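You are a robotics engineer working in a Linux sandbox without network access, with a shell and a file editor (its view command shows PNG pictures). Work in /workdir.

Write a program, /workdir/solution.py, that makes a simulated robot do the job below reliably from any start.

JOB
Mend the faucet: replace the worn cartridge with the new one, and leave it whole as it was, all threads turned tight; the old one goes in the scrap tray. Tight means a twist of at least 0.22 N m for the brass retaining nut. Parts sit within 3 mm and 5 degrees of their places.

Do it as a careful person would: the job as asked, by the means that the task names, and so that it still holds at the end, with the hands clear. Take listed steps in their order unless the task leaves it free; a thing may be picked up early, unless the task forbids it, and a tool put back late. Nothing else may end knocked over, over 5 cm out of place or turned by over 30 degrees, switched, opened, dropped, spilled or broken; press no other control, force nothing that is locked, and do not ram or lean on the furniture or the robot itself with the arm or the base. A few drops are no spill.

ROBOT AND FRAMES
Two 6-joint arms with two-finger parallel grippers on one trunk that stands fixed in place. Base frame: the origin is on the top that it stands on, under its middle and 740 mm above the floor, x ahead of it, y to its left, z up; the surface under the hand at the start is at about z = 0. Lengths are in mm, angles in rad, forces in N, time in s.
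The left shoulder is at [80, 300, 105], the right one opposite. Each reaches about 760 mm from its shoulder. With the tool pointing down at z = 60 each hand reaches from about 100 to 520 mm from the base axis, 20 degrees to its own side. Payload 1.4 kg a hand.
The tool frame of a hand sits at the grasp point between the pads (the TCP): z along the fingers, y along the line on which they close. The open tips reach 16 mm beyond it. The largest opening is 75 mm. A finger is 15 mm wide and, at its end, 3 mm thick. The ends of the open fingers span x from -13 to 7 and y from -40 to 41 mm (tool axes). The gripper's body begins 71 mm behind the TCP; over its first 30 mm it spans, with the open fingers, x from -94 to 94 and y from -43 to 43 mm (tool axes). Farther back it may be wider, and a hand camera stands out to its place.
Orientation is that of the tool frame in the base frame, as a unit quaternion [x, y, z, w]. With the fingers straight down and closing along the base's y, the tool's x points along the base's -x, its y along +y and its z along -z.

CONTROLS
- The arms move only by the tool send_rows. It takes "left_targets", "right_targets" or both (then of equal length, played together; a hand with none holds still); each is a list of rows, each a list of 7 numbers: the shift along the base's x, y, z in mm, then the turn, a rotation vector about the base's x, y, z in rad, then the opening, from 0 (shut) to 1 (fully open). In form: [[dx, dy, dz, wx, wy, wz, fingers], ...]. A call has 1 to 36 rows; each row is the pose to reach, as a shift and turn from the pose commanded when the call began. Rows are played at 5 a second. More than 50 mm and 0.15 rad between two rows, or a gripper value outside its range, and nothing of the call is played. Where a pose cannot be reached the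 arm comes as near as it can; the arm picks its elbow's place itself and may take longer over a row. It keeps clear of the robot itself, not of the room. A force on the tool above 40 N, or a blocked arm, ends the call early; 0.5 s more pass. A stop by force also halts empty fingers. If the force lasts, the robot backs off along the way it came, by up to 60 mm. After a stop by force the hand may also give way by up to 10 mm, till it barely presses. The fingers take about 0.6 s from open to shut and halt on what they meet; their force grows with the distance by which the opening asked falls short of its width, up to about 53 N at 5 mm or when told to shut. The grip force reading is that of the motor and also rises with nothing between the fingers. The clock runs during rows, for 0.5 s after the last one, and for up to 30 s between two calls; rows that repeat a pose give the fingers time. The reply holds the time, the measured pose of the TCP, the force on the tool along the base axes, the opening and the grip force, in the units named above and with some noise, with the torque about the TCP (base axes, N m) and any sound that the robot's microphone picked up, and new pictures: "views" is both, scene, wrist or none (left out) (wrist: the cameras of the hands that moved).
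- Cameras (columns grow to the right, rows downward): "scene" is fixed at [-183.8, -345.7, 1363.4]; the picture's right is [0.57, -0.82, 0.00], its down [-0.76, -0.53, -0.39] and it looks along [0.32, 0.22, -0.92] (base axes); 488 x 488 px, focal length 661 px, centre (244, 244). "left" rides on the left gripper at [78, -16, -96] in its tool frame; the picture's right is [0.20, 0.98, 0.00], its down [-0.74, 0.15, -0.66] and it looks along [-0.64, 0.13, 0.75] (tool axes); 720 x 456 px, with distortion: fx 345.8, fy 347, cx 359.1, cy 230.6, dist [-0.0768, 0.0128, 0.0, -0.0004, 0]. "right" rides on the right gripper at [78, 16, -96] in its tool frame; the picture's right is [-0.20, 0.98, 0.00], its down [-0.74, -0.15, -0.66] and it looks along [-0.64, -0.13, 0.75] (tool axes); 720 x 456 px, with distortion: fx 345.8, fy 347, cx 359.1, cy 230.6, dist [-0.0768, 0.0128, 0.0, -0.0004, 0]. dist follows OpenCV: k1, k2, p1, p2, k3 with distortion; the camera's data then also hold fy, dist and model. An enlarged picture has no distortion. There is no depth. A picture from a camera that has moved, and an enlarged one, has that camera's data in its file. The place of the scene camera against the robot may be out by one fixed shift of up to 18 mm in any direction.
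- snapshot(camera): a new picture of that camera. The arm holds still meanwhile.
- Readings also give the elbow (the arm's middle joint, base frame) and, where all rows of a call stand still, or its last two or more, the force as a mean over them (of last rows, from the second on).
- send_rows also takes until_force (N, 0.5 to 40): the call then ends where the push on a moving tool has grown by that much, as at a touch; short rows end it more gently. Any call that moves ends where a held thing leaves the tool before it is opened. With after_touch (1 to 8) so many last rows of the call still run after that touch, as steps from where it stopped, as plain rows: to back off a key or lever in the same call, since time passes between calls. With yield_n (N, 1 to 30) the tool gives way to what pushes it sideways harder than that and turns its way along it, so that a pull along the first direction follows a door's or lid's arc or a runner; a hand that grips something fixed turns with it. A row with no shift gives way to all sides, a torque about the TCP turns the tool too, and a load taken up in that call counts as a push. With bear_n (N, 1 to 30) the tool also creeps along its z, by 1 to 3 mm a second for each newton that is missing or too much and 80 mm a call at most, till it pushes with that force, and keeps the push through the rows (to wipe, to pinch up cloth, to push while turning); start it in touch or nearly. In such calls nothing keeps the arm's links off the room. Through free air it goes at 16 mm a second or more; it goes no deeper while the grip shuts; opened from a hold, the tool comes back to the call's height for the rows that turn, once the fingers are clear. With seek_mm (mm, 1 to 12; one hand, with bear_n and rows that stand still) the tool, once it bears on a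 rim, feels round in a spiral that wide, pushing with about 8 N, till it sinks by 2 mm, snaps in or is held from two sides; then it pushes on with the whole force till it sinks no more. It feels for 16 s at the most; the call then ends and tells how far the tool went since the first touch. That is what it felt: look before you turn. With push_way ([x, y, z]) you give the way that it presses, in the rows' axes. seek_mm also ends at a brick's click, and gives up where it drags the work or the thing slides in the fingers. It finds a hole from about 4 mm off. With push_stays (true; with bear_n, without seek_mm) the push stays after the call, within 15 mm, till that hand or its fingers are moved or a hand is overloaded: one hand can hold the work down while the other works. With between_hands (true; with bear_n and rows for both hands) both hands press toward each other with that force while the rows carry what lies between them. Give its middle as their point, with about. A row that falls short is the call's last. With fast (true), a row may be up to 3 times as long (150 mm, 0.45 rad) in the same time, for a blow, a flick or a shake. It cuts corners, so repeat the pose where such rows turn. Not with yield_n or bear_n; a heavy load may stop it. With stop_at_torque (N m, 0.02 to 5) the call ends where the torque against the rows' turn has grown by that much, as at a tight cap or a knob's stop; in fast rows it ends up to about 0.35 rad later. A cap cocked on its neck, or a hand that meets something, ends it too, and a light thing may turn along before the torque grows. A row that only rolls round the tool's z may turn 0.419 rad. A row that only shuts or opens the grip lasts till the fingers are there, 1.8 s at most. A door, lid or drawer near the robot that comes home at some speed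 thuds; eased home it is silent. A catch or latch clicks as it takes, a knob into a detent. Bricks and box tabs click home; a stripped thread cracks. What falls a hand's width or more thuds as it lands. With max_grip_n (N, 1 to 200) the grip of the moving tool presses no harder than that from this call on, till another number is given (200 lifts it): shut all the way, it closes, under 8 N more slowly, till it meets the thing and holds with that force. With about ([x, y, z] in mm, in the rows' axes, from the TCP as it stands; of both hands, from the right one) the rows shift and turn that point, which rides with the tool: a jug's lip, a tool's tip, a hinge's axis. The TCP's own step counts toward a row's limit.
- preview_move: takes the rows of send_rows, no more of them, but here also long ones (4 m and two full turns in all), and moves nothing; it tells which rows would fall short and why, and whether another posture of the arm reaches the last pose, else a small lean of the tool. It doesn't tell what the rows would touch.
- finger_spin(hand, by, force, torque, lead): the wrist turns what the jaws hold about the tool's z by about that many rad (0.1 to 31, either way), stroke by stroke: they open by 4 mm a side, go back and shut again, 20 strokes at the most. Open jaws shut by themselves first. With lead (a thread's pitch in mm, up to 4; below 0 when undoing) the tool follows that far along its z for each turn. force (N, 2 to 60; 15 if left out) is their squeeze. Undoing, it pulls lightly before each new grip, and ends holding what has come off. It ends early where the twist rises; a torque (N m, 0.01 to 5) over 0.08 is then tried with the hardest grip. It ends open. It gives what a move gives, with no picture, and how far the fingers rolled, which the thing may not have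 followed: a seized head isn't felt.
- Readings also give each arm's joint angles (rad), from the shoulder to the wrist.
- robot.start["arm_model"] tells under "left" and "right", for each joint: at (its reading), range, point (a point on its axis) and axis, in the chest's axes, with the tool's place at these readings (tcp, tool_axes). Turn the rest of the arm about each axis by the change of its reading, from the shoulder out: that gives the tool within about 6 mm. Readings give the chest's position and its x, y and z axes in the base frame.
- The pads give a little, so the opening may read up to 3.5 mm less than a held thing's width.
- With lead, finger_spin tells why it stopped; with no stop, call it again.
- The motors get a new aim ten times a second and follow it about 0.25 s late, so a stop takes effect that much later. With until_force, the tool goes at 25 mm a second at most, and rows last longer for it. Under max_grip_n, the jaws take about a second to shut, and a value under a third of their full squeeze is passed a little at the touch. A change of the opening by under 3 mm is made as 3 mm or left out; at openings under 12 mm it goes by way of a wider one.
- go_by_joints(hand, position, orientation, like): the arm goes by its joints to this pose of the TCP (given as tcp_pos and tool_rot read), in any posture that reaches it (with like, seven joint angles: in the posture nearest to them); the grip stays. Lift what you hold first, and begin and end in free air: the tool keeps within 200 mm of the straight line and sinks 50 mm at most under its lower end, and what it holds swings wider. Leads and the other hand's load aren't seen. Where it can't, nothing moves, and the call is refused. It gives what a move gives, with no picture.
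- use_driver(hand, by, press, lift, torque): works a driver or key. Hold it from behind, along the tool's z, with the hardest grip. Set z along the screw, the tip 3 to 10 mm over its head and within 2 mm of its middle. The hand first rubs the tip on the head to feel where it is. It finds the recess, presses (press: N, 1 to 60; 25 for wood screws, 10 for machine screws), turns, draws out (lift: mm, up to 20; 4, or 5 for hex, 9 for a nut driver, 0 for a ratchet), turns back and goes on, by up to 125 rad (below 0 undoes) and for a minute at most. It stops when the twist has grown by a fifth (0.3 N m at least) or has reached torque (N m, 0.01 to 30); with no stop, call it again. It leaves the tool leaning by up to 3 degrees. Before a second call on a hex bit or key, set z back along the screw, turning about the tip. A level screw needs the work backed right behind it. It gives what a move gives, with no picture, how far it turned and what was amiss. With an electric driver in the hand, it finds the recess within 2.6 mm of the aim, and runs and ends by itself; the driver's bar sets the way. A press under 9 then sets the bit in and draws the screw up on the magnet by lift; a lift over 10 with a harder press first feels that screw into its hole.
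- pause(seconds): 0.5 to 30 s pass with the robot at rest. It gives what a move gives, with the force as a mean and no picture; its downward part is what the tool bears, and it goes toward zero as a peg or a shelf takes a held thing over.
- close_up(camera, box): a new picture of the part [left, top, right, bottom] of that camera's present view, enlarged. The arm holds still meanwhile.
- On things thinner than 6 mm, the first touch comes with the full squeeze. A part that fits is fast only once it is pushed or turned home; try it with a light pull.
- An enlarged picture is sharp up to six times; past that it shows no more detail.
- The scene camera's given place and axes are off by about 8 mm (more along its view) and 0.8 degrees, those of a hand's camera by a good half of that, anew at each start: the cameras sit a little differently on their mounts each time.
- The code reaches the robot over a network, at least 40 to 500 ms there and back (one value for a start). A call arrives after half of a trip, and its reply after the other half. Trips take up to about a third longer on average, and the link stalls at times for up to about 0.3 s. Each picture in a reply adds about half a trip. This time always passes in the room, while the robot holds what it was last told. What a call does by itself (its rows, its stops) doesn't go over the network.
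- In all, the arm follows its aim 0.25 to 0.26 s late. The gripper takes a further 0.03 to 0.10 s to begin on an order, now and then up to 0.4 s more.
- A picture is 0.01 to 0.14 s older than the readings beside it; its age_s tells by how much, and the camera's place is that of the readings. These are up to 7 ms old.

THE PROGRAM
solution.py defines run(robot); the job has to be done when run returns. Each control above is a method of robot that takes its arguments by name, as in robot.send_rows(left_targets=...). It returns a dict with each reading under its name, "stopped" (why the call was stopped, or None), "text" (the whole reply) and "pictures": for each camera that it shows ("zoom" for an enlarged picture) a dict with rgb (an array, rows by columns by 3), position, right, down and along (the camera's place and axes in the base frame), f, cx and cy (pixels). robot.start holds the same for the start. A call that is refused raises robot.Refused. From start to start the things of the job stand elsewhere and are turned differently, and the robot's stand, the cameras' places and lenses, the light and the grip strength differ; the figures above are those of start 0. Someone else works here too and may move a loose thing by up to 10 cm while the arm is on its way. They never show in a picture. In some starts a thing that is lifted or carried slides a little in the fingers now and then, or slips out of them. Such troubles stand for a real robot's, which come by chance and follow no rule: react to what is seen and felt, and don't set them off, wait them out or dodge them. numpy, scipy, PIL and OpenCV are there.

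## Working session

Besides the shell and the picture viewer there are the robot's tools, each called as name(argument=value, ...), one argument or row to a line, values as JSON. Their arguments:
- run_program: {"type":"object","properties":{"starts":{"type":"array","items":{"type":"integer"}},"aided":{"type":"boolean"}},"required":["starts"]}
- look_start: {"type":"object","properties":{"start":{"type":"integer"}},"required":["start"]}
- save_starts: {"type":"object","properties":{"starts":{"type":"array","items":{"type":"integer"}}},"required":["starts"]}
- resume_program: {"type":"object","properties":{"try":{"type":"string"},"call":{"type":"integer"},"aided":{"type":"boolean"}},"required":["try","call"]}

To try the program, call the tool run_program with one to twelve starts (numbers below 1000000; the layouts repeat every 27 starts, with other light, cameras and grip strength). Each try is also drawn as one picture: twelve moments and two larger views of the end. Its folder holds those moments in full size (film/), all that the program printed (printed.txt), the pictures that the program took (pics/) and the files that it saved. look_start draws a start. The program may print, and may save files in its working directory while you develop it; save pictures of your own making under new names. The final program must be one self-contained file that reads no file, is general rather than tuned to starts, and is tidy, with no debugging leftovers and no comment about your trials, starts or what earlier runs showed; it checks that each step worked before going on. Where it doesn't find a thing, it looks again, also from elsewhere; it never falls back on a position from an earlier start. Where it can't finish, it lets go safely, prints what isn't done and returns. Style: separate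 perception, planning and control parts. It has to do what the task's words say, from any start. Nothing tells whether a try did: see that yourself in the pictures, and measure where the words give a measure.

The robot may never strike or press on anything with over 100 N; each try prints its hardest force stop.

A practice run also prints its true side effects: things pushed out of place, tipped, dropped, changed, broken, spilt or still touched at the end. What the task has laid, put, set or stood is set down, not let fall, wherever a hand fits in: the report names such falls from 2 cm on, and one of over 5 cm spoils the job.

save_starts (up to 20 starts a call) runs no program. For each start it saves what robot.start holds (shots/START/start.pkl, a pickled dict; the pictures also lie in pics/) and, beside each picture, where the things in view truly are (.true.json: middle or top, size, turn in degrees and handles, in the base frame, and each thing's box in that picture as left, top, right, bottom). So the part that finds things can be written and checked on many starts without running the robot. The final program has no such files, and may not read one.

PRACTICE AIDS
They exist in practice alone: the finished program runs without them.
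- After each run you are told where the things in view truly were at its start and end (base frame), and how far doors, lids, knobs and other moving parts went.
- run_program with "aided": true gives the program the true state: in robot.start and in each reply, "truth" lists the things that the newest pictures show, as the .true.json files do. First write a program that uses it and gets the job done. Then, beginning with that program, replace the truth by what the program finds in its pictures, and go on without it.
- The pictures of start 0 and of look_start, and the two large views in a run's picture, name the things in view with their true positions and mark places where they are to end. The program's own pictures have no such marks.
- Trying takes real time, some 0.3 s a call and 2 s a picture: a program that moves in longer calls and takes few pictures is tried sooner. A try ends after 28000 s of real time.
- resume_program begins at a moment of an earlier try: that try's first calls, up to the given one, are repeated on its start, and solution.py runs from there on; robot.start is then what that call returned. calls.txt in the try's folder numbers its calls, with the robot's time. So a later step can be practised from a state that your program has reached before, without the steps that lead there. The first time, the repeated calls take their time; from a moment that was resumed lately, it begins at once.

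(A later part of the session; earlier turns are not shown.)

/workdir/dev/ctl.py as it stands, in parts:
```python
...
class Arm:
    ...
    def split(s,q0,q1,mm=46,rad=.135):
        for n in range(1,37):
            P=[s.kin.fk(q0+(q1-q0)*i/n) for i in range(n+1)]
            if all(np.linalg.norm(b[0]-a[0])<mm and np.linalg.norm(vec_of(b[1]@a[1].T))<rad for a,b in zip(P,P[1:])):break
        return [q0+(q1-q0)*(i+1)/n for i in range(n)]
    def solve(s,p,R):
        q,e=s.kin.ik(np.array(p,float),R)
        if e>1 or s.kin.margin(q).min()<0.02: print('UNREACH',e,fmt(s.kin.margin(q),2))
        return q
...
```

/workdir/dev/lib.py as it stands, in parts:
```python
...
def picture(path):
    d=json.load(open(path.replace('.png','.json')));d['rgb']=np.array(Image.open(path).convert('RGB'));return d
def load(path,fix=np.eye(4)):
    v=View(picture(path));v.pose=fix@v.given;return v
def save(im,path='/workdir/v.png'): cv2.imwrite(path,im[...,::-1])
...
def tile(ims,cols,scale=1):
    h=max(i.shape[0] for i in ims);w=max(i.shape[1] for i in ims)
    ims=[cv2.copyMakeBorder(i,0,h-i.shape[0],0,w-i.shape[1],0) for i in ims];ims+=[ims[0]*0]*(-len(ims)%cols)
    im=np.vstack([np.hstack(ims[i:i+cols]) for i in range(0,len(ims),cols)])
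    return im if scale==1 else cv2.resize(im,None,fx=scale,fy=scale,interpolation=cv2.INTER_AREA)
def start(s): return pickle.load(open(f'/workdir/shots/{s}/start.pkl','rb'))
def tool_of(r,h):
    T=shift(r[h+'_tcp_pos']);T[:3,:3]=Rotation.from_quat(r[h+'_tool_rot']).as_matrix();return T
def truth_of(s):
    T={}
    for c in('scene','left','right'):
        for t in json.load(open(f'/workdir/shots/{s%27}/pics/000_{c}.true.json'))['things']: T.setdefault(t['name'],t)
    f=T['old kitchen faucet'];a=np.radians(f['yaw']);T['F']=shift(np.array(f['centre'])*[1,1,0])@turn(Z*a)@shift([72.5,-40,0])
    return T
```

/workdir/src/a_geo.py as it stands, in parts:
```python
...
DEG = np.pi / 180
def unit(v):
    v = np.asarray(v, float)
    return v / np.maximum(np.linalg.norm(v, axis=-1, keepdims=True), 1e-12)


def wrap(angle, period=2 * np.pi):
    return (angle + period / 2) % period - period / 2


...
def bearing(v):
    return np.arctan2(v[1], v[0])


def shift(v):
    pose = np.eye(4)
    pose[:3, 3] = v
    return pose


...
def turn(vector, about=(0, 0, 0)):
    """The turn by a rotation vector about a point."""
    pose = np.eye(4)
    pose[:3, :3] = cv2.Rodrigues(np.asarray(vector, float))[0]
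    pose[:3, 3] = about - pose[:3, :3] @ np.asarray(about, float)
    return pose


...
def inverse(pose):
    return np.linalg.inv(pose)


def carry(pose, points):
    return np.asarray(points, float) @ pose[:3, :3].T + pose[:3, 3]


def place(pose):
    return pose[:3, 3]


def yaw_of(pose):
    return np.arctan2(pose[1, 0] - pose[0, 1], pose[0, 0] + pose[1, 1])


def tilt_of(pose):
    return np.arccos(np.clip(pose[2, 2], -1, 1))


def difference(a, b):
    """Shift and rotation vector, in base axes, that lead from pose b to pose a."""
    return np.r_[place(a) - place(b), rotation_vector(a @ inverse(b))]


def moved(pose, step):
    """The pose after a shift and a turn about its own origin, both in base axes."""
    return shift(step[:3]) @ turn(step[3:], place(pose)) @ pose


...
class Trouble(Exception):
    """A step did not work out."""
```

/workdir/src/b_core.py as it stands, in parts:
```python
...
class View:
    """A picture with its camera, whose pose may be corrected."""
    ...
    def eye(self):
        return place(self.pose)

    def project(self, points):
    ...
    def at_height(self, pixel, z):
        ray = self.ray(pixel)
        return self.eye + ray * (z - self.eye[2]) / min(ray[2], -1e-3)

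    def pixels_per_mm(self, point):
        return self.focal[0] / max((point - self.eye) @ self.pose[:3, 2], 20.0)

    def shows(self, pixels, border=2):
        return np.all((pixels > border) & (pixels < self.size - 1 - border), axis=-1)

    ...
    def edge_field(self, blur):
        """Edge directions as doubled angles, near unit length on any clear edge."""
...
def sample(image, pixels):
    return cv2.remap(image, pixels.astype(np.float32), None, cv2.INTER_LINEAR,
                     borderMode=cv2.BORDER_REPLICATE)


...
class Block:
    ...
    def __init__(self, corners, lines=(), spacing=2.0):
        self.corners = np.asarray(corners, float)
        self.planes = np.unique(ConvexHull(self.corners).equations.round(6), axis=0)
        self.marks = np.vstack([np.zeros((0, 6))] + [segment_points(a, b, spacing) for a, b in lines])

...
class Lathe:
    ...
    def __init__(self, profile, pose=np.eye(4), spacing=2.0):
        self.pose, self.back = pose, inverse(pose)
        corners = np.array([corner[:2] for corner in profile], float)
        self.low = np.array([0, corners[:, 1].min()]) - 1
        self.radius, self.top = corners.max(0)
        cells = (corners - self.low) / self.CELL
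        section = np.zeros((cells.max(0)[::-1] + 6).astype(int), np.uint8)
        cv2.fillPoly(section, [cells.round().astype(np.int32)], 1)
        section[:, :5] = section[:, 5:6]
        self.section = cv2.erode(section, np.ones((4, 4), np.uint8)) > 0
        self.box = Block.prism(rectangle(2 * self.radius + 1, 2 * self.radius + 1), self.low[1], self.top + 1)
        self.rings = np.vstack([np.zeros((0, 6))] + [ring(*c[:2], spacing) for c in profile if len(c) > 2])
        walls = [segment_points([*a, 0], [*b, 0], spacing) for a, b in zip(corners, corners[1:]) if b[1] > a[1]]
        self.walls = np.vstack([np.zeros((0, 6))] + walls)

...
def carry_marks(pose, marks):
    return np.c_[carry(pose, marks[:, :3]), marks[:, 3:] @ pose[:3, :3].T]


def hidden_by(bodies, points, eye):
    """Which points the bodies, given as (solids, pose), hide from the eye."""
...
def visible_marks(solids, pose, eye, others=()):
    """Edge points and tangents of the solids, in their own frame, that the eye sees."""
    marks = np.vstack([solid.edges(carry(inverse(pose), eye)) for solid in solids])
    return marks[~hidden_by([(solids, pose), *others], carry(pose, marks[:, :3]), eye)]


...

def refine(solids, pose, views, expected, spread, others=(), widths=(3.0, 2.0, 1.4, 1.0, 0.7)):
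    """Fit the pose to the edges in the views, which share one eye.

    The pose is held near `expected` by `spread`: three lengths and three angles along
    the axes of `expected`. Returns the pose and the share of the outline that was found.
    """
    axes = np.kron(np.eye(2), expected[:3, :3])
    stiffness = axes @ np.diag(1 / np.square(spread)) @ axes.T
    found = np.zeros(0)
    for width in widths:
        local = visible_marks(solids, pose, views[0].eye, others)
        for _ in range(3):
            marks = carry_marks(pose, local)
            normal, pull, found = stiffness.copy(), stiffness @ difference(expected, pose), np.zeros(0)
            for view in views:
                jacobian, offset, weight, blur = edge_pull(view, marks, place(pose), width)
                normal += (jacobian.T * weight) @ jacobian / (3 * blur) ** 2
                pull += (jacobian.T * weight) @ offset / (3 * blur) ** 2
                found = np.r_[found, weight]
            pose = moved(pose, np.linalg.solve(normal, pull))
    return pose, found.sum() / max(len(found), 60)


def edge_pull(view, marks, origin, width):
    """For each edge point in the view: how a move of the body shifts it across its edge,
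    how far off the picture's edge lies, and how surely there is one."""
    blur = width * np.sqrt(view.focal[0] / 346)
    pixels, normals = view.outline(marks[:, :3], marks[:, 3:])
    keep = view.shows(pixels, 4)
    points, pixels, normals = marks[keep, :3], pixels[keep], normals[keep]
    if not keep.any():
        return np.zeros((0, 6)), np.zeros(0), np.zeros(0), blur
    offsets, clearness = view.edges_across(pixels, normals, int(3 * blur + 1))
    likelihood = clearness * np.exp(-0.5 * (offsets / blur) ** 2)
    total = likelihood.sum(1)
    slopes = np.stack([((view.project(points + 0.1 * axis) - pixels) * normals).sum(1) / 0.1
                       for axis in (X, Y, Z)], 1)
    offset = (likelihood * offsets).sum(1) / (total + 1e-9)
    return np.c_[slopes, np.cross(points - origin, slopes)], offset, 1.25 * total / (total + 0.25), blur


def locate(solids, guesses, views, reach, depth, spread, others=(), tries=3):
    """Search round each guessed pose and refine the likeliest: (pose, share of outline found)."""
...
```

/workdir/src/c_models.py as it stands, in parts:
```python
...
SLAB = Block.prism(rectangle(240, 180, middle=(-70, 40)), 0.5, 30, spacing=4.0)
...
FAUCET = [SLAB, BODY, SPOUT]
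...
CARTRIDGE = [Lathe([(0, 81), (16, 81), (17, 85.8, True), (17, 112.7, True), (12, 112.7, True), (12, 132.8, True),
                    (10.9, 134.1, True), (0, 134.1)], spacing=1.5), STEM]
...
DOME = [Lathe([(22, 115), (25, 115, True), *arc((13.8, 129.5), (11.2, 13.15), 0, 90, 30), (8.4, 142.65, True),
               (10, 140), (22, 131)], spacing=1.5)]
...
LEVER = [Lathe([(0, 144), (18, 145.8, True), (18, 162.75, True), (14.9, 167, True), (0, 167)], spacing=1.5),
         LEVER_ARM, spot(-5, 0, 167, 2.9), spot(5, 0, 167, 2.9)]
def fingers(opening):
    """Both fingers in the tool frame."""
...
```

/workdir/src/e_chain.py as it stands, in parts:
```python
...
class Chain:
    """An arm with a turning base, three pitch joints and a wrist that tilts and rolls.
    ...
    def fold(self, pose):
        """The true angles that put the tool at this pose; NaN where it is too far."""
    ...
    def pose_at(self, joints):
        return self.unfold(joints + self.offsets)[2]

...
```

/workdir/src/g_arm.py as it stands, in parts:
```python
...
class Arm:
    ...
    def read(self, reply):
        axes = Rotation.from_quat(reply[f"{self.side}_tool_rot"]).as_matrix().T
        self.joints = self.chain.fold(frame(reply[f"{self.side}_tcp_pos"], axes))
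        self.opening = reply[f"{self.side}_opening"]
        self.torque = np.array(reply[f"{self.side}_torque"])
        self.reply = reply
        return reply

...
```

View /workdir/v.png

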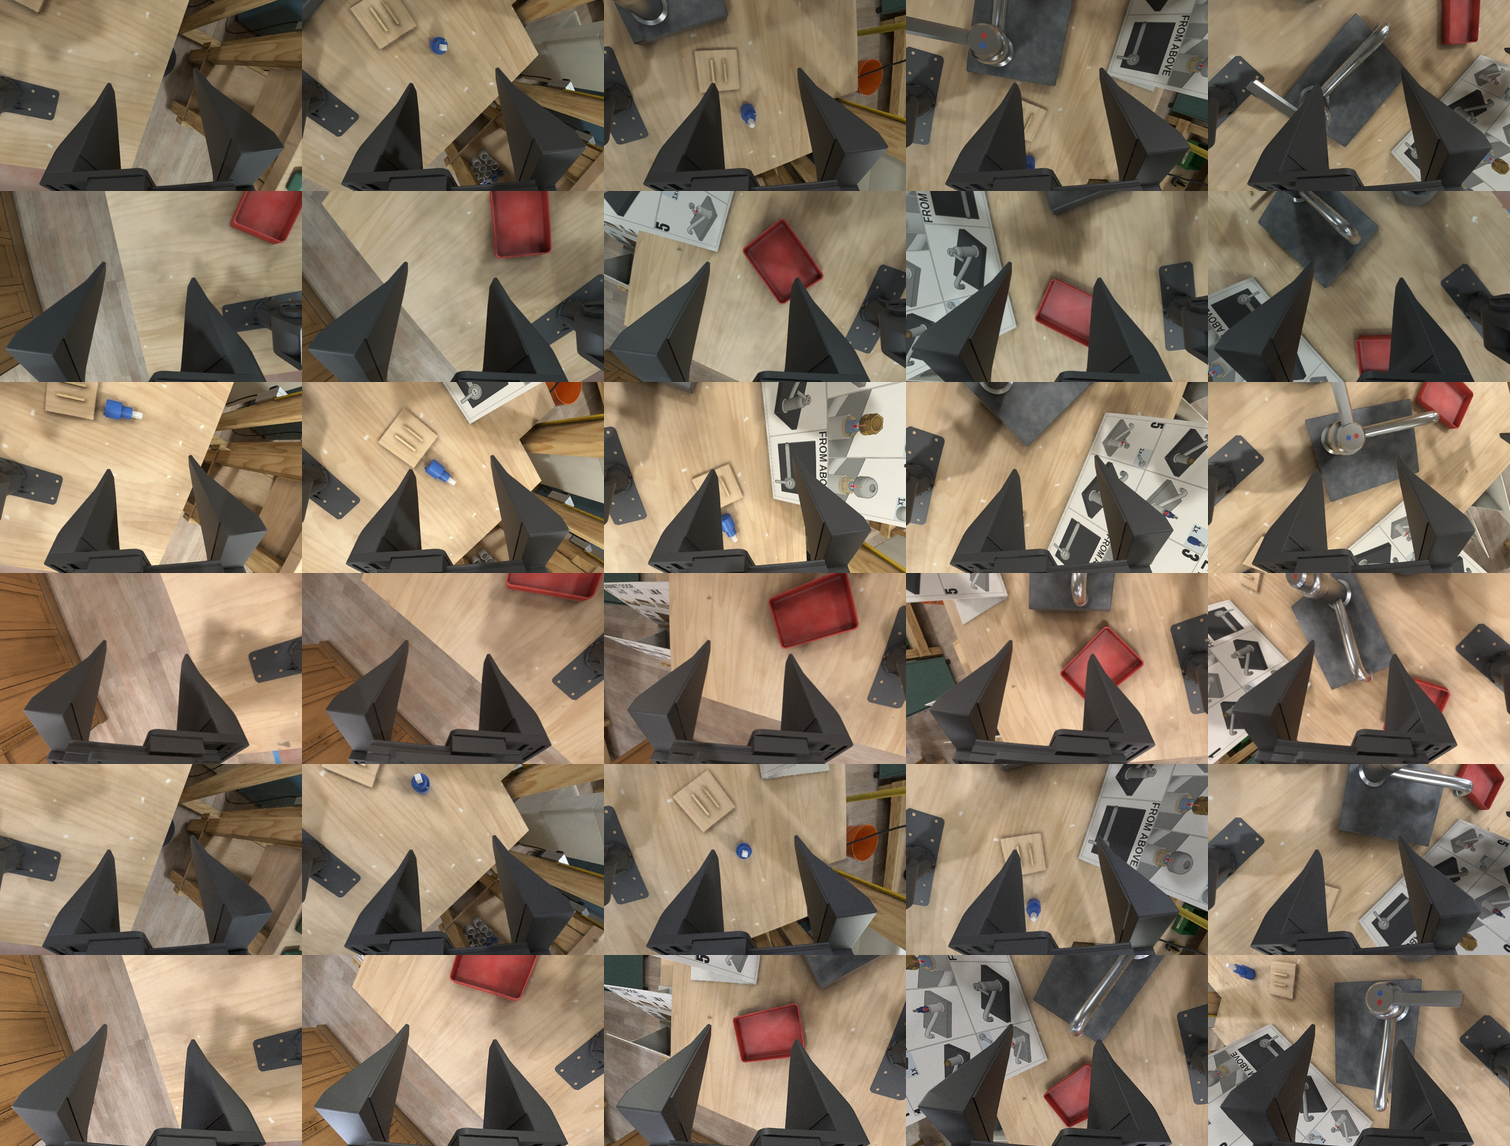

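```bash
cd /workdir; python3 - <<'E'
s=open('src/b_core.py').read()
old=s[s.index('def refine('):s.index('def edge_pull(')]
new='''def refine(solids, pose, views, expected, spread, others=(), widths=(3.0, 2.0, 1.4, 1.0, 0.7)):
    """Fit the pose to the edges in the views, which share one eye.

    The pose is held near `expected` by `spread`: three lengths and three angles along
    the axes of `expected`. Returns the pose and the share of the outline that was found.
    """
    axes = np.kron(np.eye(2), expected[:3, :3])
    stiffness = axes @ np.diag(1 / np.square(spread)) @ axes.T
    pivot = shift(Z * np.mean([solid.middle[2] for solid in solids]))
    found = np.zeros(0)
    for width in widths:
        local = visible_marks(solids, pose, views[0].eye, others)
        for _ in range(3):
            marks = carry_marks(pose, local)
            normal, pull = stiffness.copy(), stiffness @ difference(expected @ pivot, pose @ pivot)
            found = np.zeros(0)
            for view in views:
                jacobian, offset, weight, blur = edge_pull(view, marks, place(pose @ pivot), width)
                normal += (jacobian.T * weight) @ jacobian / (3 * blur) ** 2
                pull += (jacobian.T * weight) @ offset / (3 * blur) ** 2
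                found = np.r_[found, weight]
            pose = moved(pose @ pivot, np.linalg.solve(normal, pull)) @ inverse(pivot)
    return pose, found.sum() / max(len(found), 60)


'''
s=s.replace(old,new)
s=s.replace('''        self.corners = np.asarray(corners, float)
''','''        self.corners = np.asarray(corners, float)
        self.middle = self.corners.mean(0)
''')
s=s.replace('''        self.rings = np.vstack(''','''        self.middle = carry(pose, self.box.middle)
        self.rings = np.vstack(''')
open('src/b_core.py','w').write(s)
E
cat > dev/t14.py <<'E'
exec(open('/workdir/dev/lib.py').read())
def survey(d):
    s=int(d.split('start')[1]);L=[l for l in pickle.load(open(d+'/log.pkl','rb')) if l['tag']=='survey'];out={}
    for h in('right','left'):
        c=Chain(start(s)['arm_model'][h],shift([0,0,105]))
        fs=[f for f in sorted(glob.glob(d+f'/pics/*_{h}.png')) if '/000' not in f]
        out[h]=(c,[(l['q'],picture(f)) for l,f in zip([l for l in L if l['side']==h],fs)])
    return s,out
if __name__=='__main__':
  for d in sorted(glob.glob('runs/023_*')):
    s,S=survey(d)
    for h,(c,P) in S.items():
        V=[View(p) for q,p in P];M=[inverse(c.pose_at(q))@v.given for (q,p),v in zip(P,V)]
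        for v in V: v.pose=M[0]
        t=time.time();A,sh=locate(fingers(75),[np.eye(4)],V,10,8,[4,4,4,.007,.007,.007]);t=time.time()-t
        E=np.array([difference(locate(fingers(75),[np.eye(4)],[v],10,8,[4,4,4,.007,.007,.007])[0],A) for v in V])
        print(s,h[0],'%.2f %.1fs'%(sh,t),difference(A,np.eye(4))*[1,1,1,57,57,57],'single',np.abs(E).max(0)*[1,1,1,57,57,57],'M',np.abs([difference(m,M[0]) for m in M]).max(0)*[1,1,1,57,57,57])
E
python3 dev/t14.py
```

```text
0 r 0.81 0.1s [ 3.1   0.94 -2.31  0.47  0.41  0.3 ] single [0.11 0.21 0.14 0.2  0.31 0.28] M [0.98 1.4  0.45 0.26 0.26 0.18]
0 l 0.85 0.1s [ 3.2  -2.35 -8.48 -0.34 -0.35 -0.12] single [0.15 0.1  0.1  0.14 0.23 0.17] M [0.91 0.27 0.48 0.04 0.22 0.14]
1 r 0.82 0.1s [-1.82 -0.25 -1.96  0.6  -0.03  0.19] single [0.12 0.39 0.18 0.38 0.14 0.63] M [0.42 0.35 1.04 0.15 0.22 0.09]
1 l 0.85 0.1s [ 2.38  0.45 -3.31 -0.37 -0.26 -0.81] single [0.19 0.22 0.18 0.15 0.23 0.34] M [1.29 0.74 0.41 0.25 0.17 0.33]
13 r 0.79 0.1s [ 8.08  7.19 -1.34 -0.31  0.43  0.15] single [0.15 0.06 0.1  0.09 0.26 0.09] M [0.4  1.19 0.58 0.04 0.09 0.25]
13 l 0.86 0.1s [-2.22 -3.21 -2.73 -0.38  0.23 -0.24] single [0.1  0.2  0.18 0.18 0.18 0.33] M [0.66 1.34 0.55 0.3  0.15 0.22]
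18 r 0.79 0.1s [-2.14 -0.24 -0.5   0.27  0.18  0.62] single [0.17 0.19 0.17 0.19 0.25 0.29] M [0.56 1.23 0.19 0.2  0.17 0.13]
18 l 0.86 0.1s [ 3.23 -0.94 -4.88 -0.27 -0.03 -0.45] single [0.1  0.09 0.11 0.12 0.18 0.18] M [0.31 0.67 0.32 0.23 0.1  0.05]
21 r 0.80 0.1s [-1.39 -0.78 -0.8   1.06 -0.26  0.47] single [0.26 0.58 0.24 0.53 0.21 0.94] M [0.25 1.49 0.97 0.17 0.24 0.09]
21 l 0.82 0.1s [ 0.89  0.47  0.36  0.   -0.05 -0.88] single [0.26 0.46 0.25 0.35 0.19 0.75] M [0.57 0.94 0.49 0.05 0.12 0.1 ]
23 r 0.81 0.1s [-10.43  -2.65   6.65   0.59   0.61   0.37] single [0.17 0.31 0.22 0.28 0.42 0.56] M [1.13 0.96 0.3  0.13 0.2  0.08]
23 l 0.84 0.1s [-4.01  4.12  3.6  -0.45  0.23 -0.33] single [0.13 0.5  0.27 0.42 0.16 0.85] M [0.98 1.11 0.72 0.08 0.13 0.2 ]
25 r 0.76 0.1s [ 5.39  0.26 -3.4   0.05  0.06  0.49] single [0.18 0.21 0.15 0.22 0.24 0.31] M [1.24 0.38 0.4  0.13 0.19 0.14]
25 l 0.86 0.1s [ 6.13 -6.75 -7.51  0.28 -0.14 -0.44] single [0.09 0.12 0.05 0.13 0.15 0.21] M [0.4  0.74 0.3  0.17 0.11 0.13]
26 r 0.79 0.1s [-1.9   2.19  5.83  0.36 -0.43  0.29] single [0.25 0.11 0.27 0.21 0.46 0.26] M [1.49 0.59 0.75 0.09 0.11 0.07]
26 l 0.80 0.1s [-0.94  2.77  4.1  -0.78  0.28 -0.51] single [0.19 0.48 0.23 0.54 0.27 0.89] M [1.26 0.94 0.23 0.09 0.17 0.08]
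3 r 0.76 0.1s [10.81  1.62 -1.79  0.17  0.17  0.23] single [0.07 0.11 0.17 0.09 0.12 0.15] M [0.69 0.84 0.57 0.09 0.15 0.1 ]
3 l 0.83 0.1s [-3.74 -4.77  3.73 -0.24  0.43 -0.14] single [0.11 0.16 0.15 0.12 0.26 0.25] M [0.54 0.47 0.3  0.1  0.16 0.17]
6 r 0.78 0.1s [-3.97 -1.8   0.69  0.3   0.09  0.7 ] single [0.27 0.5  0.17 0.43 0.23 0.87] M [0.38 0.67 0.13 0.16 0.15 0.12]
6 l 0.82 0.1s [-0.23 -4.32  4.77  0.02 -0.1  -0.75] single [0.19 0.21 0.2  0.17 0.21 0.37] M [1.21 0.38 0.36 0.17 0.09 0.15]
8 r 0.80 0.1s [-5.13 -0.6   4.92  0.23 -0.24  0.64] single [0.29 0.39 0.28 0.29 0.31 0.64] M [1.1  0.44 0.71 0.12 0.1  0.14]
8 l 0.85 0.1s [-5.6  -2.1  -0.08 -0.58 -0.28 -0.16] single [0.18 0.25 0.11 0.24 0.29 0.43] M [1.2  0.3  0.79 0.07 0.1  0.16]
9 r 0.79 0.1s [-0.97 -1.5   1.06 -0.07  0.32  0.79] single [0.14 0.21 0.29 0.24 0.35 0.33] M [0.91 1.53 0.82 0.16 0.04 0.22]
9 l 0.82 0.1s [-0.38 -1.03  2.44  0.15  0.29 -0.2 ] single [0.08 0.1  0.08 0.08 0.16 0.17] M [0.75 0.33 0.38 0.09 0.06 0.14]
```

```bash
cd /workdir; head -c 600 runs/023_start0/pics/003_right.json; echo; cat > src/d_find.py <<'E'


# ----------------------------------------------------------------------------
# Finding things with the hand cameras
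# ----------------------------------------------------------------------------

CELL = 4.0
GRID = np.stack(np.meshgrid(np.arange(-60, 560, CELL), np.arange(-660, 660, CELL), 0.0), -1)[:, :, 0]


class HandCamera:
    """Where a camera sits on its hand: as given, and as its view of the fingers shows."""

    def __init__(self, chain, picture, tool):
        self.chain = chain
        self.given = self.mount = inverse(tool) @ View(picture).given

    def calibrate(self, sights):
        views = [sight.pictures[0] for sight in sights]
        for view in views:
            view.pose = self.given
        pose, share = locate(fingers(sights[0].opening), [np.eye(4)], views, 16, 16, [6] * 3 + [0.007] * 3)
        if share < 0.5:
            raise Trouble("a hand's camera does not show its fingers")
        self.mount = inverse(pose) @ self.given


class Sight:
    """What a hand's camera sees from one posture: a wide picture, and perhaps a close one."""

    def __init__(self, camera, picture, opening):
        self.camera, self.opening, self.pictures = camera, opening, [View(picture)]
        self.joints = camera.chain.fold(self.pictures[0].given @ inverse(camera.given))

    @property
    def tool(self):
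        return self.camera.chain.pose_at(self.joints)

    @property
    def views(self):
        """The pictures, placed by all that is known of the arm by now."""
        fix = self.tool @ self.camera.mount @ inverse(self.pictures[0].given)
        for view in self.pictures:
            view.pose = fix @ view.given
        return self.pictures

    @property
    def hand(self):
        return fingers(self.opening), self.tool

    def open_pixels(self):
        """Mask of the wide picture without the gripper."""
        view, (solids, tool) = self.views[0], self.hand
        mask = np.ones(view.rgb.shape[:2], np.uint8)
        for solid in solids:
            outline = cv2.convexHull(view.project(carry(tool, solid.corners)).astype(np.int32))
            cv2.fillConvexPoly(mask, outline, 0)
        mask[int(0.75 * len(mask)):] = 0
        return cv2.erode(mask, np.ones((21, 21), np.uint8))

    def from_above(self, image, height):
        """An image of the wide picture's size, laid on the grid at this height; NaN where unseen."""
        view = self.views[0]
        pixels = view.project(GRID + Z * height)
        steep = unit(view.eye - GRID)[..., 2] > 0.5
        seen = view.shows(pixels) & steep & (sample(self.open_pixels(), pixels) > 0)
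        return np.where(seen, sample(image.astype(np.float32), pixels), np.nan)
E
cat > dev/t15.py <<'E'
exec(open('/workdir/dev/lib.py').read())
def survey(d):
    s=int(d.split('start')[1]);out={}
    for h in('right','left'):
        st=start(s);c=Chain(st['arm_model'][h],shift([0,0,105]));cam=HandCamera(c,st['pictures'][h],tool_of(st,h))
        fs=[f for f in sorted(glob.glob(d+f'/pics/*_{h}.png')) if '/000' not in f][:5]
        out[h]=[Sight(cam,picture(f),75) for f in fs];cam.calibrate(out[h])
    return s,out
def show(im): return np.ascontiguousarray(np.nan_to_num(im).clip(0,255).astype(np.uint8).swapaxes(0,1)[::-1,::-1])
import warnings;warnings.simplefilter('ignore')
if __name__=='__main__':
  ims=[]
  for d in sorted(glob.glob('runs/023_*')):
    s,S=survey(d)
    M=np.array([np.dstack([g.from_above(g.pictures[0].rgb[...,k],0) for k in range(3)]) for g in S['right']+S['left']])
    im=cv2.resize(show(np.nanmedian(M,0)),None,fx=1.5,fy=1.5);cv2.putText(im,str(s),(5,20),0,.7,(255,255,0));ims.append(im)
  save(tile(ims,3))
E
rm -f v.png; python3 dev/t15.py
```

```text
head: cannot open 'runs/023_start0/pics/003_right.json' for reading: No such file or directory
```

View /workdir/v.png

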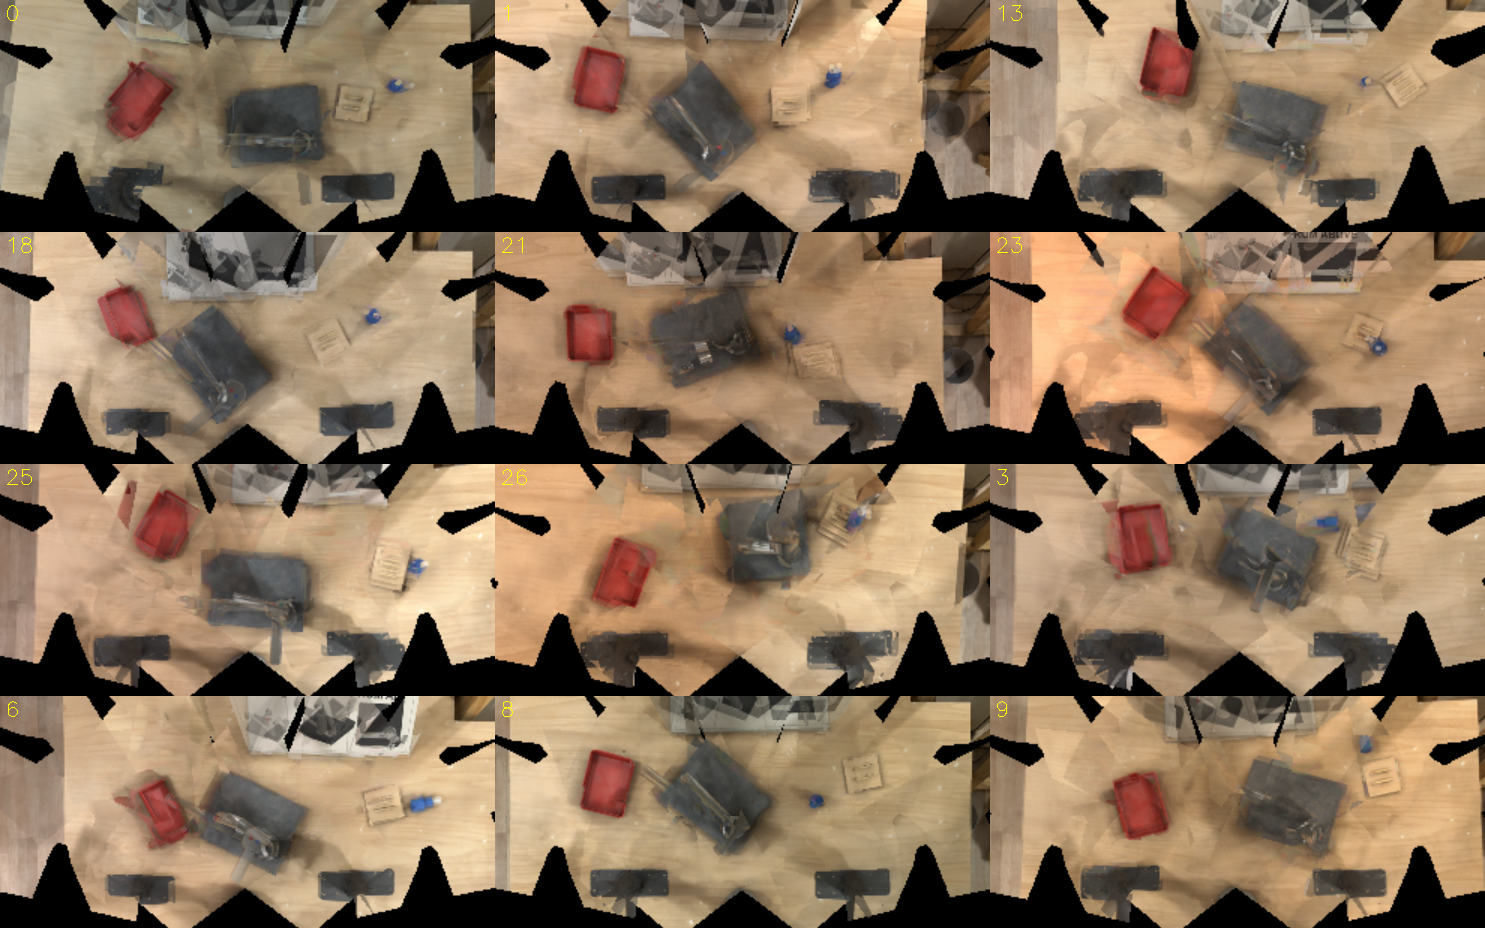

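```bash
cd /workdir; cat >> src/d_find.py <<'E'

    def tint(self):
        """Redness and blueness of the wide picture, against the table's colour."""
        return chroma(self.pictures[0]) - self.camera.table_colour

    def locate(self, solids, guesses, reach, depth, spread, others=(), tries=3):
        return locate(solids, guesses, self.views, reach, depth, spread, [self.hand, *others], tries)


def chroma(view):
    return view.log[..., ::2] - view.log[..., 1:2]


def mean_of(maps, unseen):
    seen = np.isfinite(maps).sum(0)
    return np.where(seen > 0, np.nansum(maps, 0) / np.maximum(seen, 1), unseen)


def turns_of(pose, angles):
    return [turn(Z * angle, place(pose)) @ pose for angle in angles]


def grid_pose(row, column, yaw):
    return shift(GRID[row, column]) @ turn(Z * yaw)


def match_rectangle(evidence, width, length):
    """Middle and yaw of the rectangle that best fits a grid of evidence from -1 to 1."""
    offsets = np.stack(np.meshgrid(*[np.arange(-180, 181, CELL)] * 2, 0.0), -1)[:, :, 0]
    best = (-np.inf, None)
    for yaw in np.arange(0, 180, 5) * DEG:
        beyond = (np.abs(carry(turn(-Z * yaw), offsets)[..., :2]) - (width / 2, length / 2)).max(-1)
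        kernel = np.select([beyond < 0, beyond < 20], [1.0, -1.0])
        score = cv2.filter2D(evidence, -1, kernel, borderType=cv2.BORDER_CONSTANT)
        if score.max() > best[0]:
            best = score.max(), grid_pose(*np.unravel_index(score.argmax(), score.shape), yaw)
    return best[1]


def dark_and_grey(sight):
    view = sight.pictures[0]
    light = view.log[..., 0]
    bright = np.percentile(light[sight.open_pixels() > 0], 90)
    return (light < bright - 0.45) & (sight.tint() @ (-1, 1) > 0.17)


def find_faucet(sights, solids):
    """Fits of the faucet, found by its dark slab, as (sight, pose) with the surest first."""
    slabs = [2 * sight.from_above(dark_and_grey(sight), 30) - 1 for sight in sights]
    middle = match_rectangle(mean_of(slabs, -0.3), 240, 180)
    guesses = [pose @ shift(-SLAB.middle * (1, 1, 0)) for pose in turns_of(middle, (0, np.pi))]
    fits = []
    for sight in sights:
        view = sight.views[0]
        if view.shows(view.project(place(middle)), -40):
            near = [pose for guess in guesses for pose in turns_of(guess, np.array([-8, -4, 0, 4, 8]) * DEG)]
            fits.append((*sight.locate(solids, near, 48, 24, ROUGH, tries=6), sight))
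    fits.sort(key=lambda fit: -fit[1])
    return [(sight, pose, share) for pose, share, sight in fits]


ROUGH = [12, 12, 12, 0.06, 0.06, 0.08]
E
python3 - <<'E'
s=open('/workdir/src/d_find.py').read()
s=s.replace('''        self.mount = inverse(pose) @ self.given
''','''        self.mount = inverse(pose) @ self.given
        near = (GRID[..., 0] > 120) & (GRID[..., 0] < 400) & (np.abs(GRID[..., 1] - self.chain.base[1]) < 180)
        self.table_colour = np.array([np.nanmedian([sight.from_above(chroma(sight.pictures[0])[..., k], 0)[near]
                                                    for sight in sights]) for k in (0, 1)])
''').replace('''View(picture).given

    def calibrate''','''View(picture).given
        self.table_colour = np.zeros(2)

    def calibrate''')
open('/workdir/src/d_find.py','w').write(s)
E
cat > dev/t16.py <<'E'
__name__='x';exec(open('/workdir/dev/t15.py').read())
ims=[]
for d in sorted(glob.glob('runs/023_*')):
    s,S=survey(d);F=truth_of(s)['F'];A=S['right']+S['left'];t=time.time()
    fits=find_faucet(A,FAUCET+DOME+LEVER)
    print(s,'%.1fs'%(time.time()-t),S['right'][0].camera.table_colour,S['left'][0].camera.table_colour,' '.join('| %d %.2f %s'%(A.index(g),q,(difference(p,F)*[1,1,1,57,57,57]).round().astype(int)) for g,p,q in fits))
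    ims.append(show(255*mean_of([g.from_above(dark_and_grey(g),30) for g in A],.3)))
save(tile([np.dstack([i]*3) for i in ims],4))
E
rm -f v.png; python3 dev/t16.py
```

```text
0 1.9s [ 0.1 -0.2] [ 0.08 -0.17] | 4 0.85 [-5  1  3  1  2  0] | 3 0.79 [-5  5  4  1  1  0] | 9 0.48 [-12 -16 -20   0  -3  -7]
1 1.9s [ 0.17 -0.22] [ 0.15 -0.19] | 8 0.83 [-2  4 -4  1  0  0] | 9 0.79 [0 4 0 1 0 0] | 4 0.78 [ 6 22 14  3 -1 -3]
13 1.9s [ 0.15 -0.22] [ 0.14 -0.19] | 3 0.82 [-16   6   7   1   5   0] | 4 0.60 [-13 -12  -3  -2   2   0] | 9 0.47 [  8 -23  -9  -2   1   0]
18 1.9s [ 0.12 -0.17] [ 0.13 -0.15] | 8 0.86 [-13   1   6   0   4   0] | 4 0.76 [-8  5 11  2  2  0] | 9 0.56 [-9 13 -1 -1  2  0]
21 1.8s [ 0.19 -0.23] [ 0.21 -0.23] | 8 0.85 [-1 -5  4  0  2  2] | 4 0.77 [ 8 12  9  1 -4  2] | 9 0.70 [-6  3 -2  0  3  2]
23 1.8s [ 0.2  -0.24] [ 0.29 -0.28] | 3 0.91 [-10   1   2   0   2   0] | 4 0.81 [-6 -7  0 -1  2  0] | 9 0.77 [ 10 -13   4  -1  -3   0]
25 1.7s [ 0.13 -0.2 ] [ 0.19 -0.18] | 9 0.87 [-3 -2  0  0 -1 -2] | 4 0.81 [10  6 -2  1 -3  4] | 3 0.71 [  3  -7 -13   1  -1   4]
26 2.5s [ 0.14 -0.22] [ 0.25 -0.28] | 3 0.76 [ 7 16 13  4 -1 -2] | 4 0.75 [-9 18  4  4  1 -2] | 8 0.70 [-1 -3 26 -3 -3 -2] | 9 0.69 [  5 -21  24  -3  -3  -1]
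3 1.9s [ 0.15 -0.21] [ 0.16 -0.19] | 4 0.76 [ 8 16  4  2 -3  2] | 9 0.72 [ -3 -24  25  -4  -2  -2] | 3 0.50 [-1  5 -5  1 -1  2]
6 2.3s [ 0.14 -0.22] [ 0.16 -0.18] | 3 0.86 [-1 10  5  2  1 -1] | 4 0.82 [-6  4  7  1  2 -1] | 8 0.81 [ -3 -10   7  -3   1   2] | 9 0.81 [-6  8  0  1  4  2]
8 1.9s [ 0.13 -0.25] [ 0.13 -0.21] | 8 0.86 [ 3 -3  0 -1 -1  0] | 4 0.82 [-3  3  2  0  1 -1] | 9 0.79 [-1 -4  4 -1  0  0]
9 2.3s [ 0.19 -0.28] [ 0.18 -0.25] | 3 0.81 [ 0  1 -1  0  0  3] | 2 0.81 [-5  2 -3  0  0  3] | 4 0.69 [ 4  2 -1  1  0  2] | 9 0.62 [-1 -5  5  2 -3  1]
```

View /workdir/v.png

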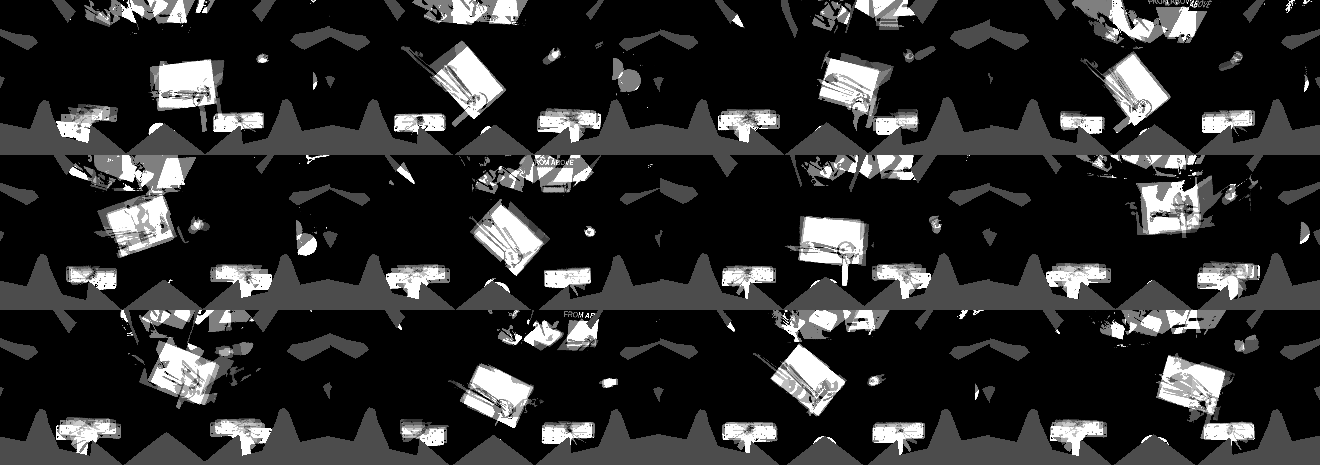

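```bash
cd /workdir; python3 - <<'E'
s=open('/workdir/src/d_find.py').read()
a=s.index('def find_faucet');s=s[:a]+'''def find_faucet(sights, solids):
    """The faucet, found by its dark slab: (pose, share of outline found, sight)."""
    slabs = [2 * sight.from_above(dark_and_grey(sight), 30) - 1 for sight in sights]
    middle = match_rectangle(mean_of(slabs, -0.3), 240, 180)
    ends = [pose @ shift(-SLAB.middle * (1, 1, 0)) for pose in turns_of(middle, (0, np.pi))]
    fits = [(None, 0.0, None)]
    for sight in sights:
        for end in ends:
            if sight.shows(carry(end, Z * 100)):
                guesses = turns_of(end, np.arange(-8, 9, 4) * DEG)
                fits.append((*sight.locate(solids, guesses, 48, 24, ROUGH, tries=4), sight))
    return max(fits, key=lambda fit: fit[1])


def find_tray(sights):
    """The pose of the red tray, or None."""
    red = mean_of([2 * sight.from_above(sight.tint()[..., 0] > 0.35, 20) - 1 for sight in sights], 0.0)
    tray = match_rectangle(red, 110, 150)
    inside = np.all(np.abs(carry(inverse(tray), GRID)[..., :2]) < (50, 70), -1)
    return tray if red[inside].mean() > 0.45 else None


def blue_spots(sight):
    """Places on the table of blue patches that are about as large as a cartridge."""
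    view = sight.views[0]
    blue = (sight.tint() @ (-1, 1) > 0.75) & (sight.open_pixels() > 0)
    _, _, stats, middles = cv2.connectedComponentsWithStats(blue.astype(np.uint8))
    spots = [(view.at_height(middle, 22), stat[4]) for stat, middle in zip(stats[1:], middles[1:]) if stat[4] > 60]
    return [spot for spot, area in spots if 350 < area / view.pixels_per_mm(spot) ** 2 < 3500 and on_table(spot)]


def on_table(point):
    return np.all((GRID[0, 0, :2] < point[:2]) & (point[:2] < GRID[-1, -1, :2]))


def find_cartridge(sights):
    """The blue cartridge, standing or lying: (pose, share of outline found, sight)."""
    rests = [shift(Z * 5), *turns_of(shift(-Z * 5) @ turn(Y * np.pi / 2), np.arange(0, 360, 15) * DEG)]
    fits = [(None, 0.0, None)]
    for sight in sights:
        for spot in blue_spots(sight):
            guesses = [shift(spot) @ rest @ shift(-Z * 105) for rest in rests]
            for group in (guesses[:1], guesses[1:]):
                fits.append((*sight.locate(CARTRIDGE, group, 12, 0, [8, 8, 8, 0.15, 0.15, 0.4]), sight))
    return max(fits, key=lambda fit: fit[1])


def clutter(sights):
    """The grid cells that are not bare table, or that none of the sights shows."""
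    maps = []
    for sight in sights:
        edges = cv2.blur(np.linalg.norm(sight.pictures[0].edge_field(1.0), axis=2), (5, 5)) > 0.13
        busy = edges | (np.linalg.norm(sight.tint(), axis=2) > 0.2)
        maps.append(sight.from_above(cv2.dilate(busy.astype(np.uint8), np.ones((13, 13), np.uint8)), 5))
    return mean_of(maps, 1.0) > 0.6


ROUGH = [12, 12, 12, 0.06, 0.06, 0.08]
'''
s=s.replace('''    def tint(self):''','''    def shows(self, point):
        view = self.views[0]
        return view.shows(view.project(point)) and not hidden_by([self.hand], point[None], view.eye)[0]

    def tint(self):''')
open('/workdir/src/d_find.py','w').write(s)
E
cat > src/f_plan.py <<'E'


class Calibration:
    """A Kalman filter for the joint offsets of the arms and the pose of the faucet."""

    TOP = shift(Z * 130)
    NOISE = np.diag(np.square([1.5] * 3 + [0.008] * 3))

    def __init__(self, chains, faucet):
        self.chains = chains
        self.faucet = shift(place(faucet) * (1, 1, 0)) @ turn(Z * yaw_of(faucet))
        self.covariance = np.diag(np.square([0.025] * 6 * len(chains) + [40, 40, 0.1]))

    def update(self, sight, seen):
        """Take in the faucet's pose as a sight shows it. Returns what that makes of poses in the sight."""
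        chain, before = sight.camera.chain, sight.tool
        first = 6 * self.chains.index(chain)
        slope = np.zeros((6, len(self.covariance)))
        slope[:, first:first + 6] = -chain.jacobian(sight.joints, place(seen @ self.TOP))
        slope[[0, 1, 5], [-3, -2, -1]] = 1
        self.covariance[-3:, -3:] += np.diag(np.square([0.3, 0.3, 0.002]))
        gain = self.covariance @ slope.T @ inverse(slope @ self.covariance @ slope.T + self.NOISE)
        step = gain @ difference(seen @ self.TOP, self.faucet @ self.TOP)
        self.covariance -= gain @ slope @ self.covariance
        for each, change in zip(self.chains, step[:-3].reshape(-1, 6)):
            each.offsets += change
        self.faucet = moved(self.faucet, [*step[-3:-1], 0, 0, 0, step[-1]])
        return sight.tool @ inverse(before)
E
cat > dev/t17.py <<'E'
__name__='x';exec(open('/workdir/dev/t15.py').read())
ims=[];tr=[]
for d in sorted(glob.glob('runs/023_*')):
    s,S=survey(d);T=truth_of(s);F=T['F'];A=S['right']+S['left'];t=time.time();P=FAUCET+DOME+LEVER
    p,q,g=find_faucet(A,P);C=Calibration([S[h][0].camera.chain for h in S],p);C.update(g,p);n=0
    for g2 in A:
        if g2 is not g and g2.shows(carry(C.faucet,Z*100)):
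            p2,q2=g2.locate(P,turns_of(C.faucet,np.arange(-8,9,4)*DEG),40,24,ROUGH)
            if q2>.7: C.update(g2,p2);n+=1
    c,qc,_=find_cartridge(S['right']);tray=find_tray(S['left']);cc=carry(c,Z*116.5)
    print(s,'%.1fs %.2f'%(time.time()-t,q),n,(difference(C.faucet,F)*[1,1,1,57,57,57]).round()[[0,1,5]],'cart %.2f'%qc,(cc-T['new cartridge']['centre']).round(),'tilt',round(tilt_of(c)/DEG),'stem',round(bearing(c[:3,2])/DEG),[len(blue_spots(g)) for g in A],
      'tray',(place(tray)-T['scrap tray']['centre']).round()[:2],round(wrap(yaw_of(tray)-T['scrap tray']['yaw']*DEG,np.pi)/DEG))
    h='right' if place(F)[1]<0 else 'left'
    M=np.nanmedian([np.dstack([g.from_above(g.pictures[0].rgb[...,k],0) for k in range(3)]) for g in A],0)
    M[clutter(A)]*=[.3,1,.3];ims.append(cv2.resize(show(M),None,fx=1.5,fy=1.5))
save(tile(ims,3))
E
rm -f v.png; python3 dev/t17.py
```

```text
0 1.9s 0.79 0 [ 1. -0.  1.] cart 0.52 [ 4.  4. -2.] tilt 5 stem 165 [0, 1, 1, 0, 0, 0, 0, 0, 0, 0] tray [ 1. 13.] 0
1 2.6s 0.79 1 [-6.  4. -2.] cart 0.71 [-11.  -3.  -1.] tilt 11 stem 0 [0, 0, 1, 1, 0, 0, 0, 0, 0, 1] tray [-4. -9.] -2
13 2.4s 0.82 1 [15.  0.  0.] cart 0.68 [17.  3.  2.] tilt 11 stem 118 [0, 1, 1, 0, 0, 0, 0, 0, 0, 1] tray [ 8. -3.] -2
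18 2.3s 0.56 0 [ 1. 17.  0.] cart 0.58 [ 6. 11.  1.] tilt 5 stem 97 [0, 1, 1, 0, 0, 0, 0, 0, 0, 1] tray [-6. -5.] 3
21 2.8s 0.77 0 [-8.  6.  1.] cart 0.83 [-10.  -5.  -3.] tilt 11 stem 11 [0, 0, 1, 1, 1, 0, 0, 0, 0, 1] tray [  9. -11.] 0
23 2.1s 0.81 1 [-2. -5.  1.] cart 0.73 [ 4. 15.  2.] tilt 12 stem 66 [1, 1, 0, 0, 0, 0, 0, 0, 0, 0] tray [-6.  6.] 4
25 2.2s 0.81 1 [-11.   3.   2.] cart 0.69 [-2.  5. -3.] tilt 12 stem -80 [1, 1, 1, 0, 0, 0, 0, 0, 0, 0] tray [-2. -1.] -2
26 3.2s 0.76 1 [-3. -6. -2.] cart 0.71 [-4. -8. -1.] tilt 8 stem -101 [0, 0, 1, 1, 0, 0, 0, 0, 0, 0] tray [-1. 24.] -5
3 2.7s 0.76 2 [-8.  1. -1.] cart 0.64 [-9. -4. -5.] tilt 90 stem 86 [0, 0, 1, 1, 0, 0, 0, 0, 0, 1] tray [-11.   6.] 1
6 2.8s 0.82 0 [ 5. -1. -1.] cart 0.69 [-1. -7. -1.] tilt 86 stem -78 [1, 1, 0, 0, 0, 0, 0, 0, 0, 0] tray [ -3. -17.] -1
8 2.9s 0.82 1 [-0.  1. -0.] cart 0.55 [-0. -2.  4.] tilt 3 stem -61 [0, 0, 1, 1, 0, 0, 0, 0, 0, 1] tray [-4.  6.] -1
9 2.8s 0.81 1 [3. 3. 2.] cart 0.70 [3. 8. 3.] tilt 86 stem 10 [0, 1, 1, 0, 0, 0, 0, 0, 0, 1] tray [2. 5.] -2
```

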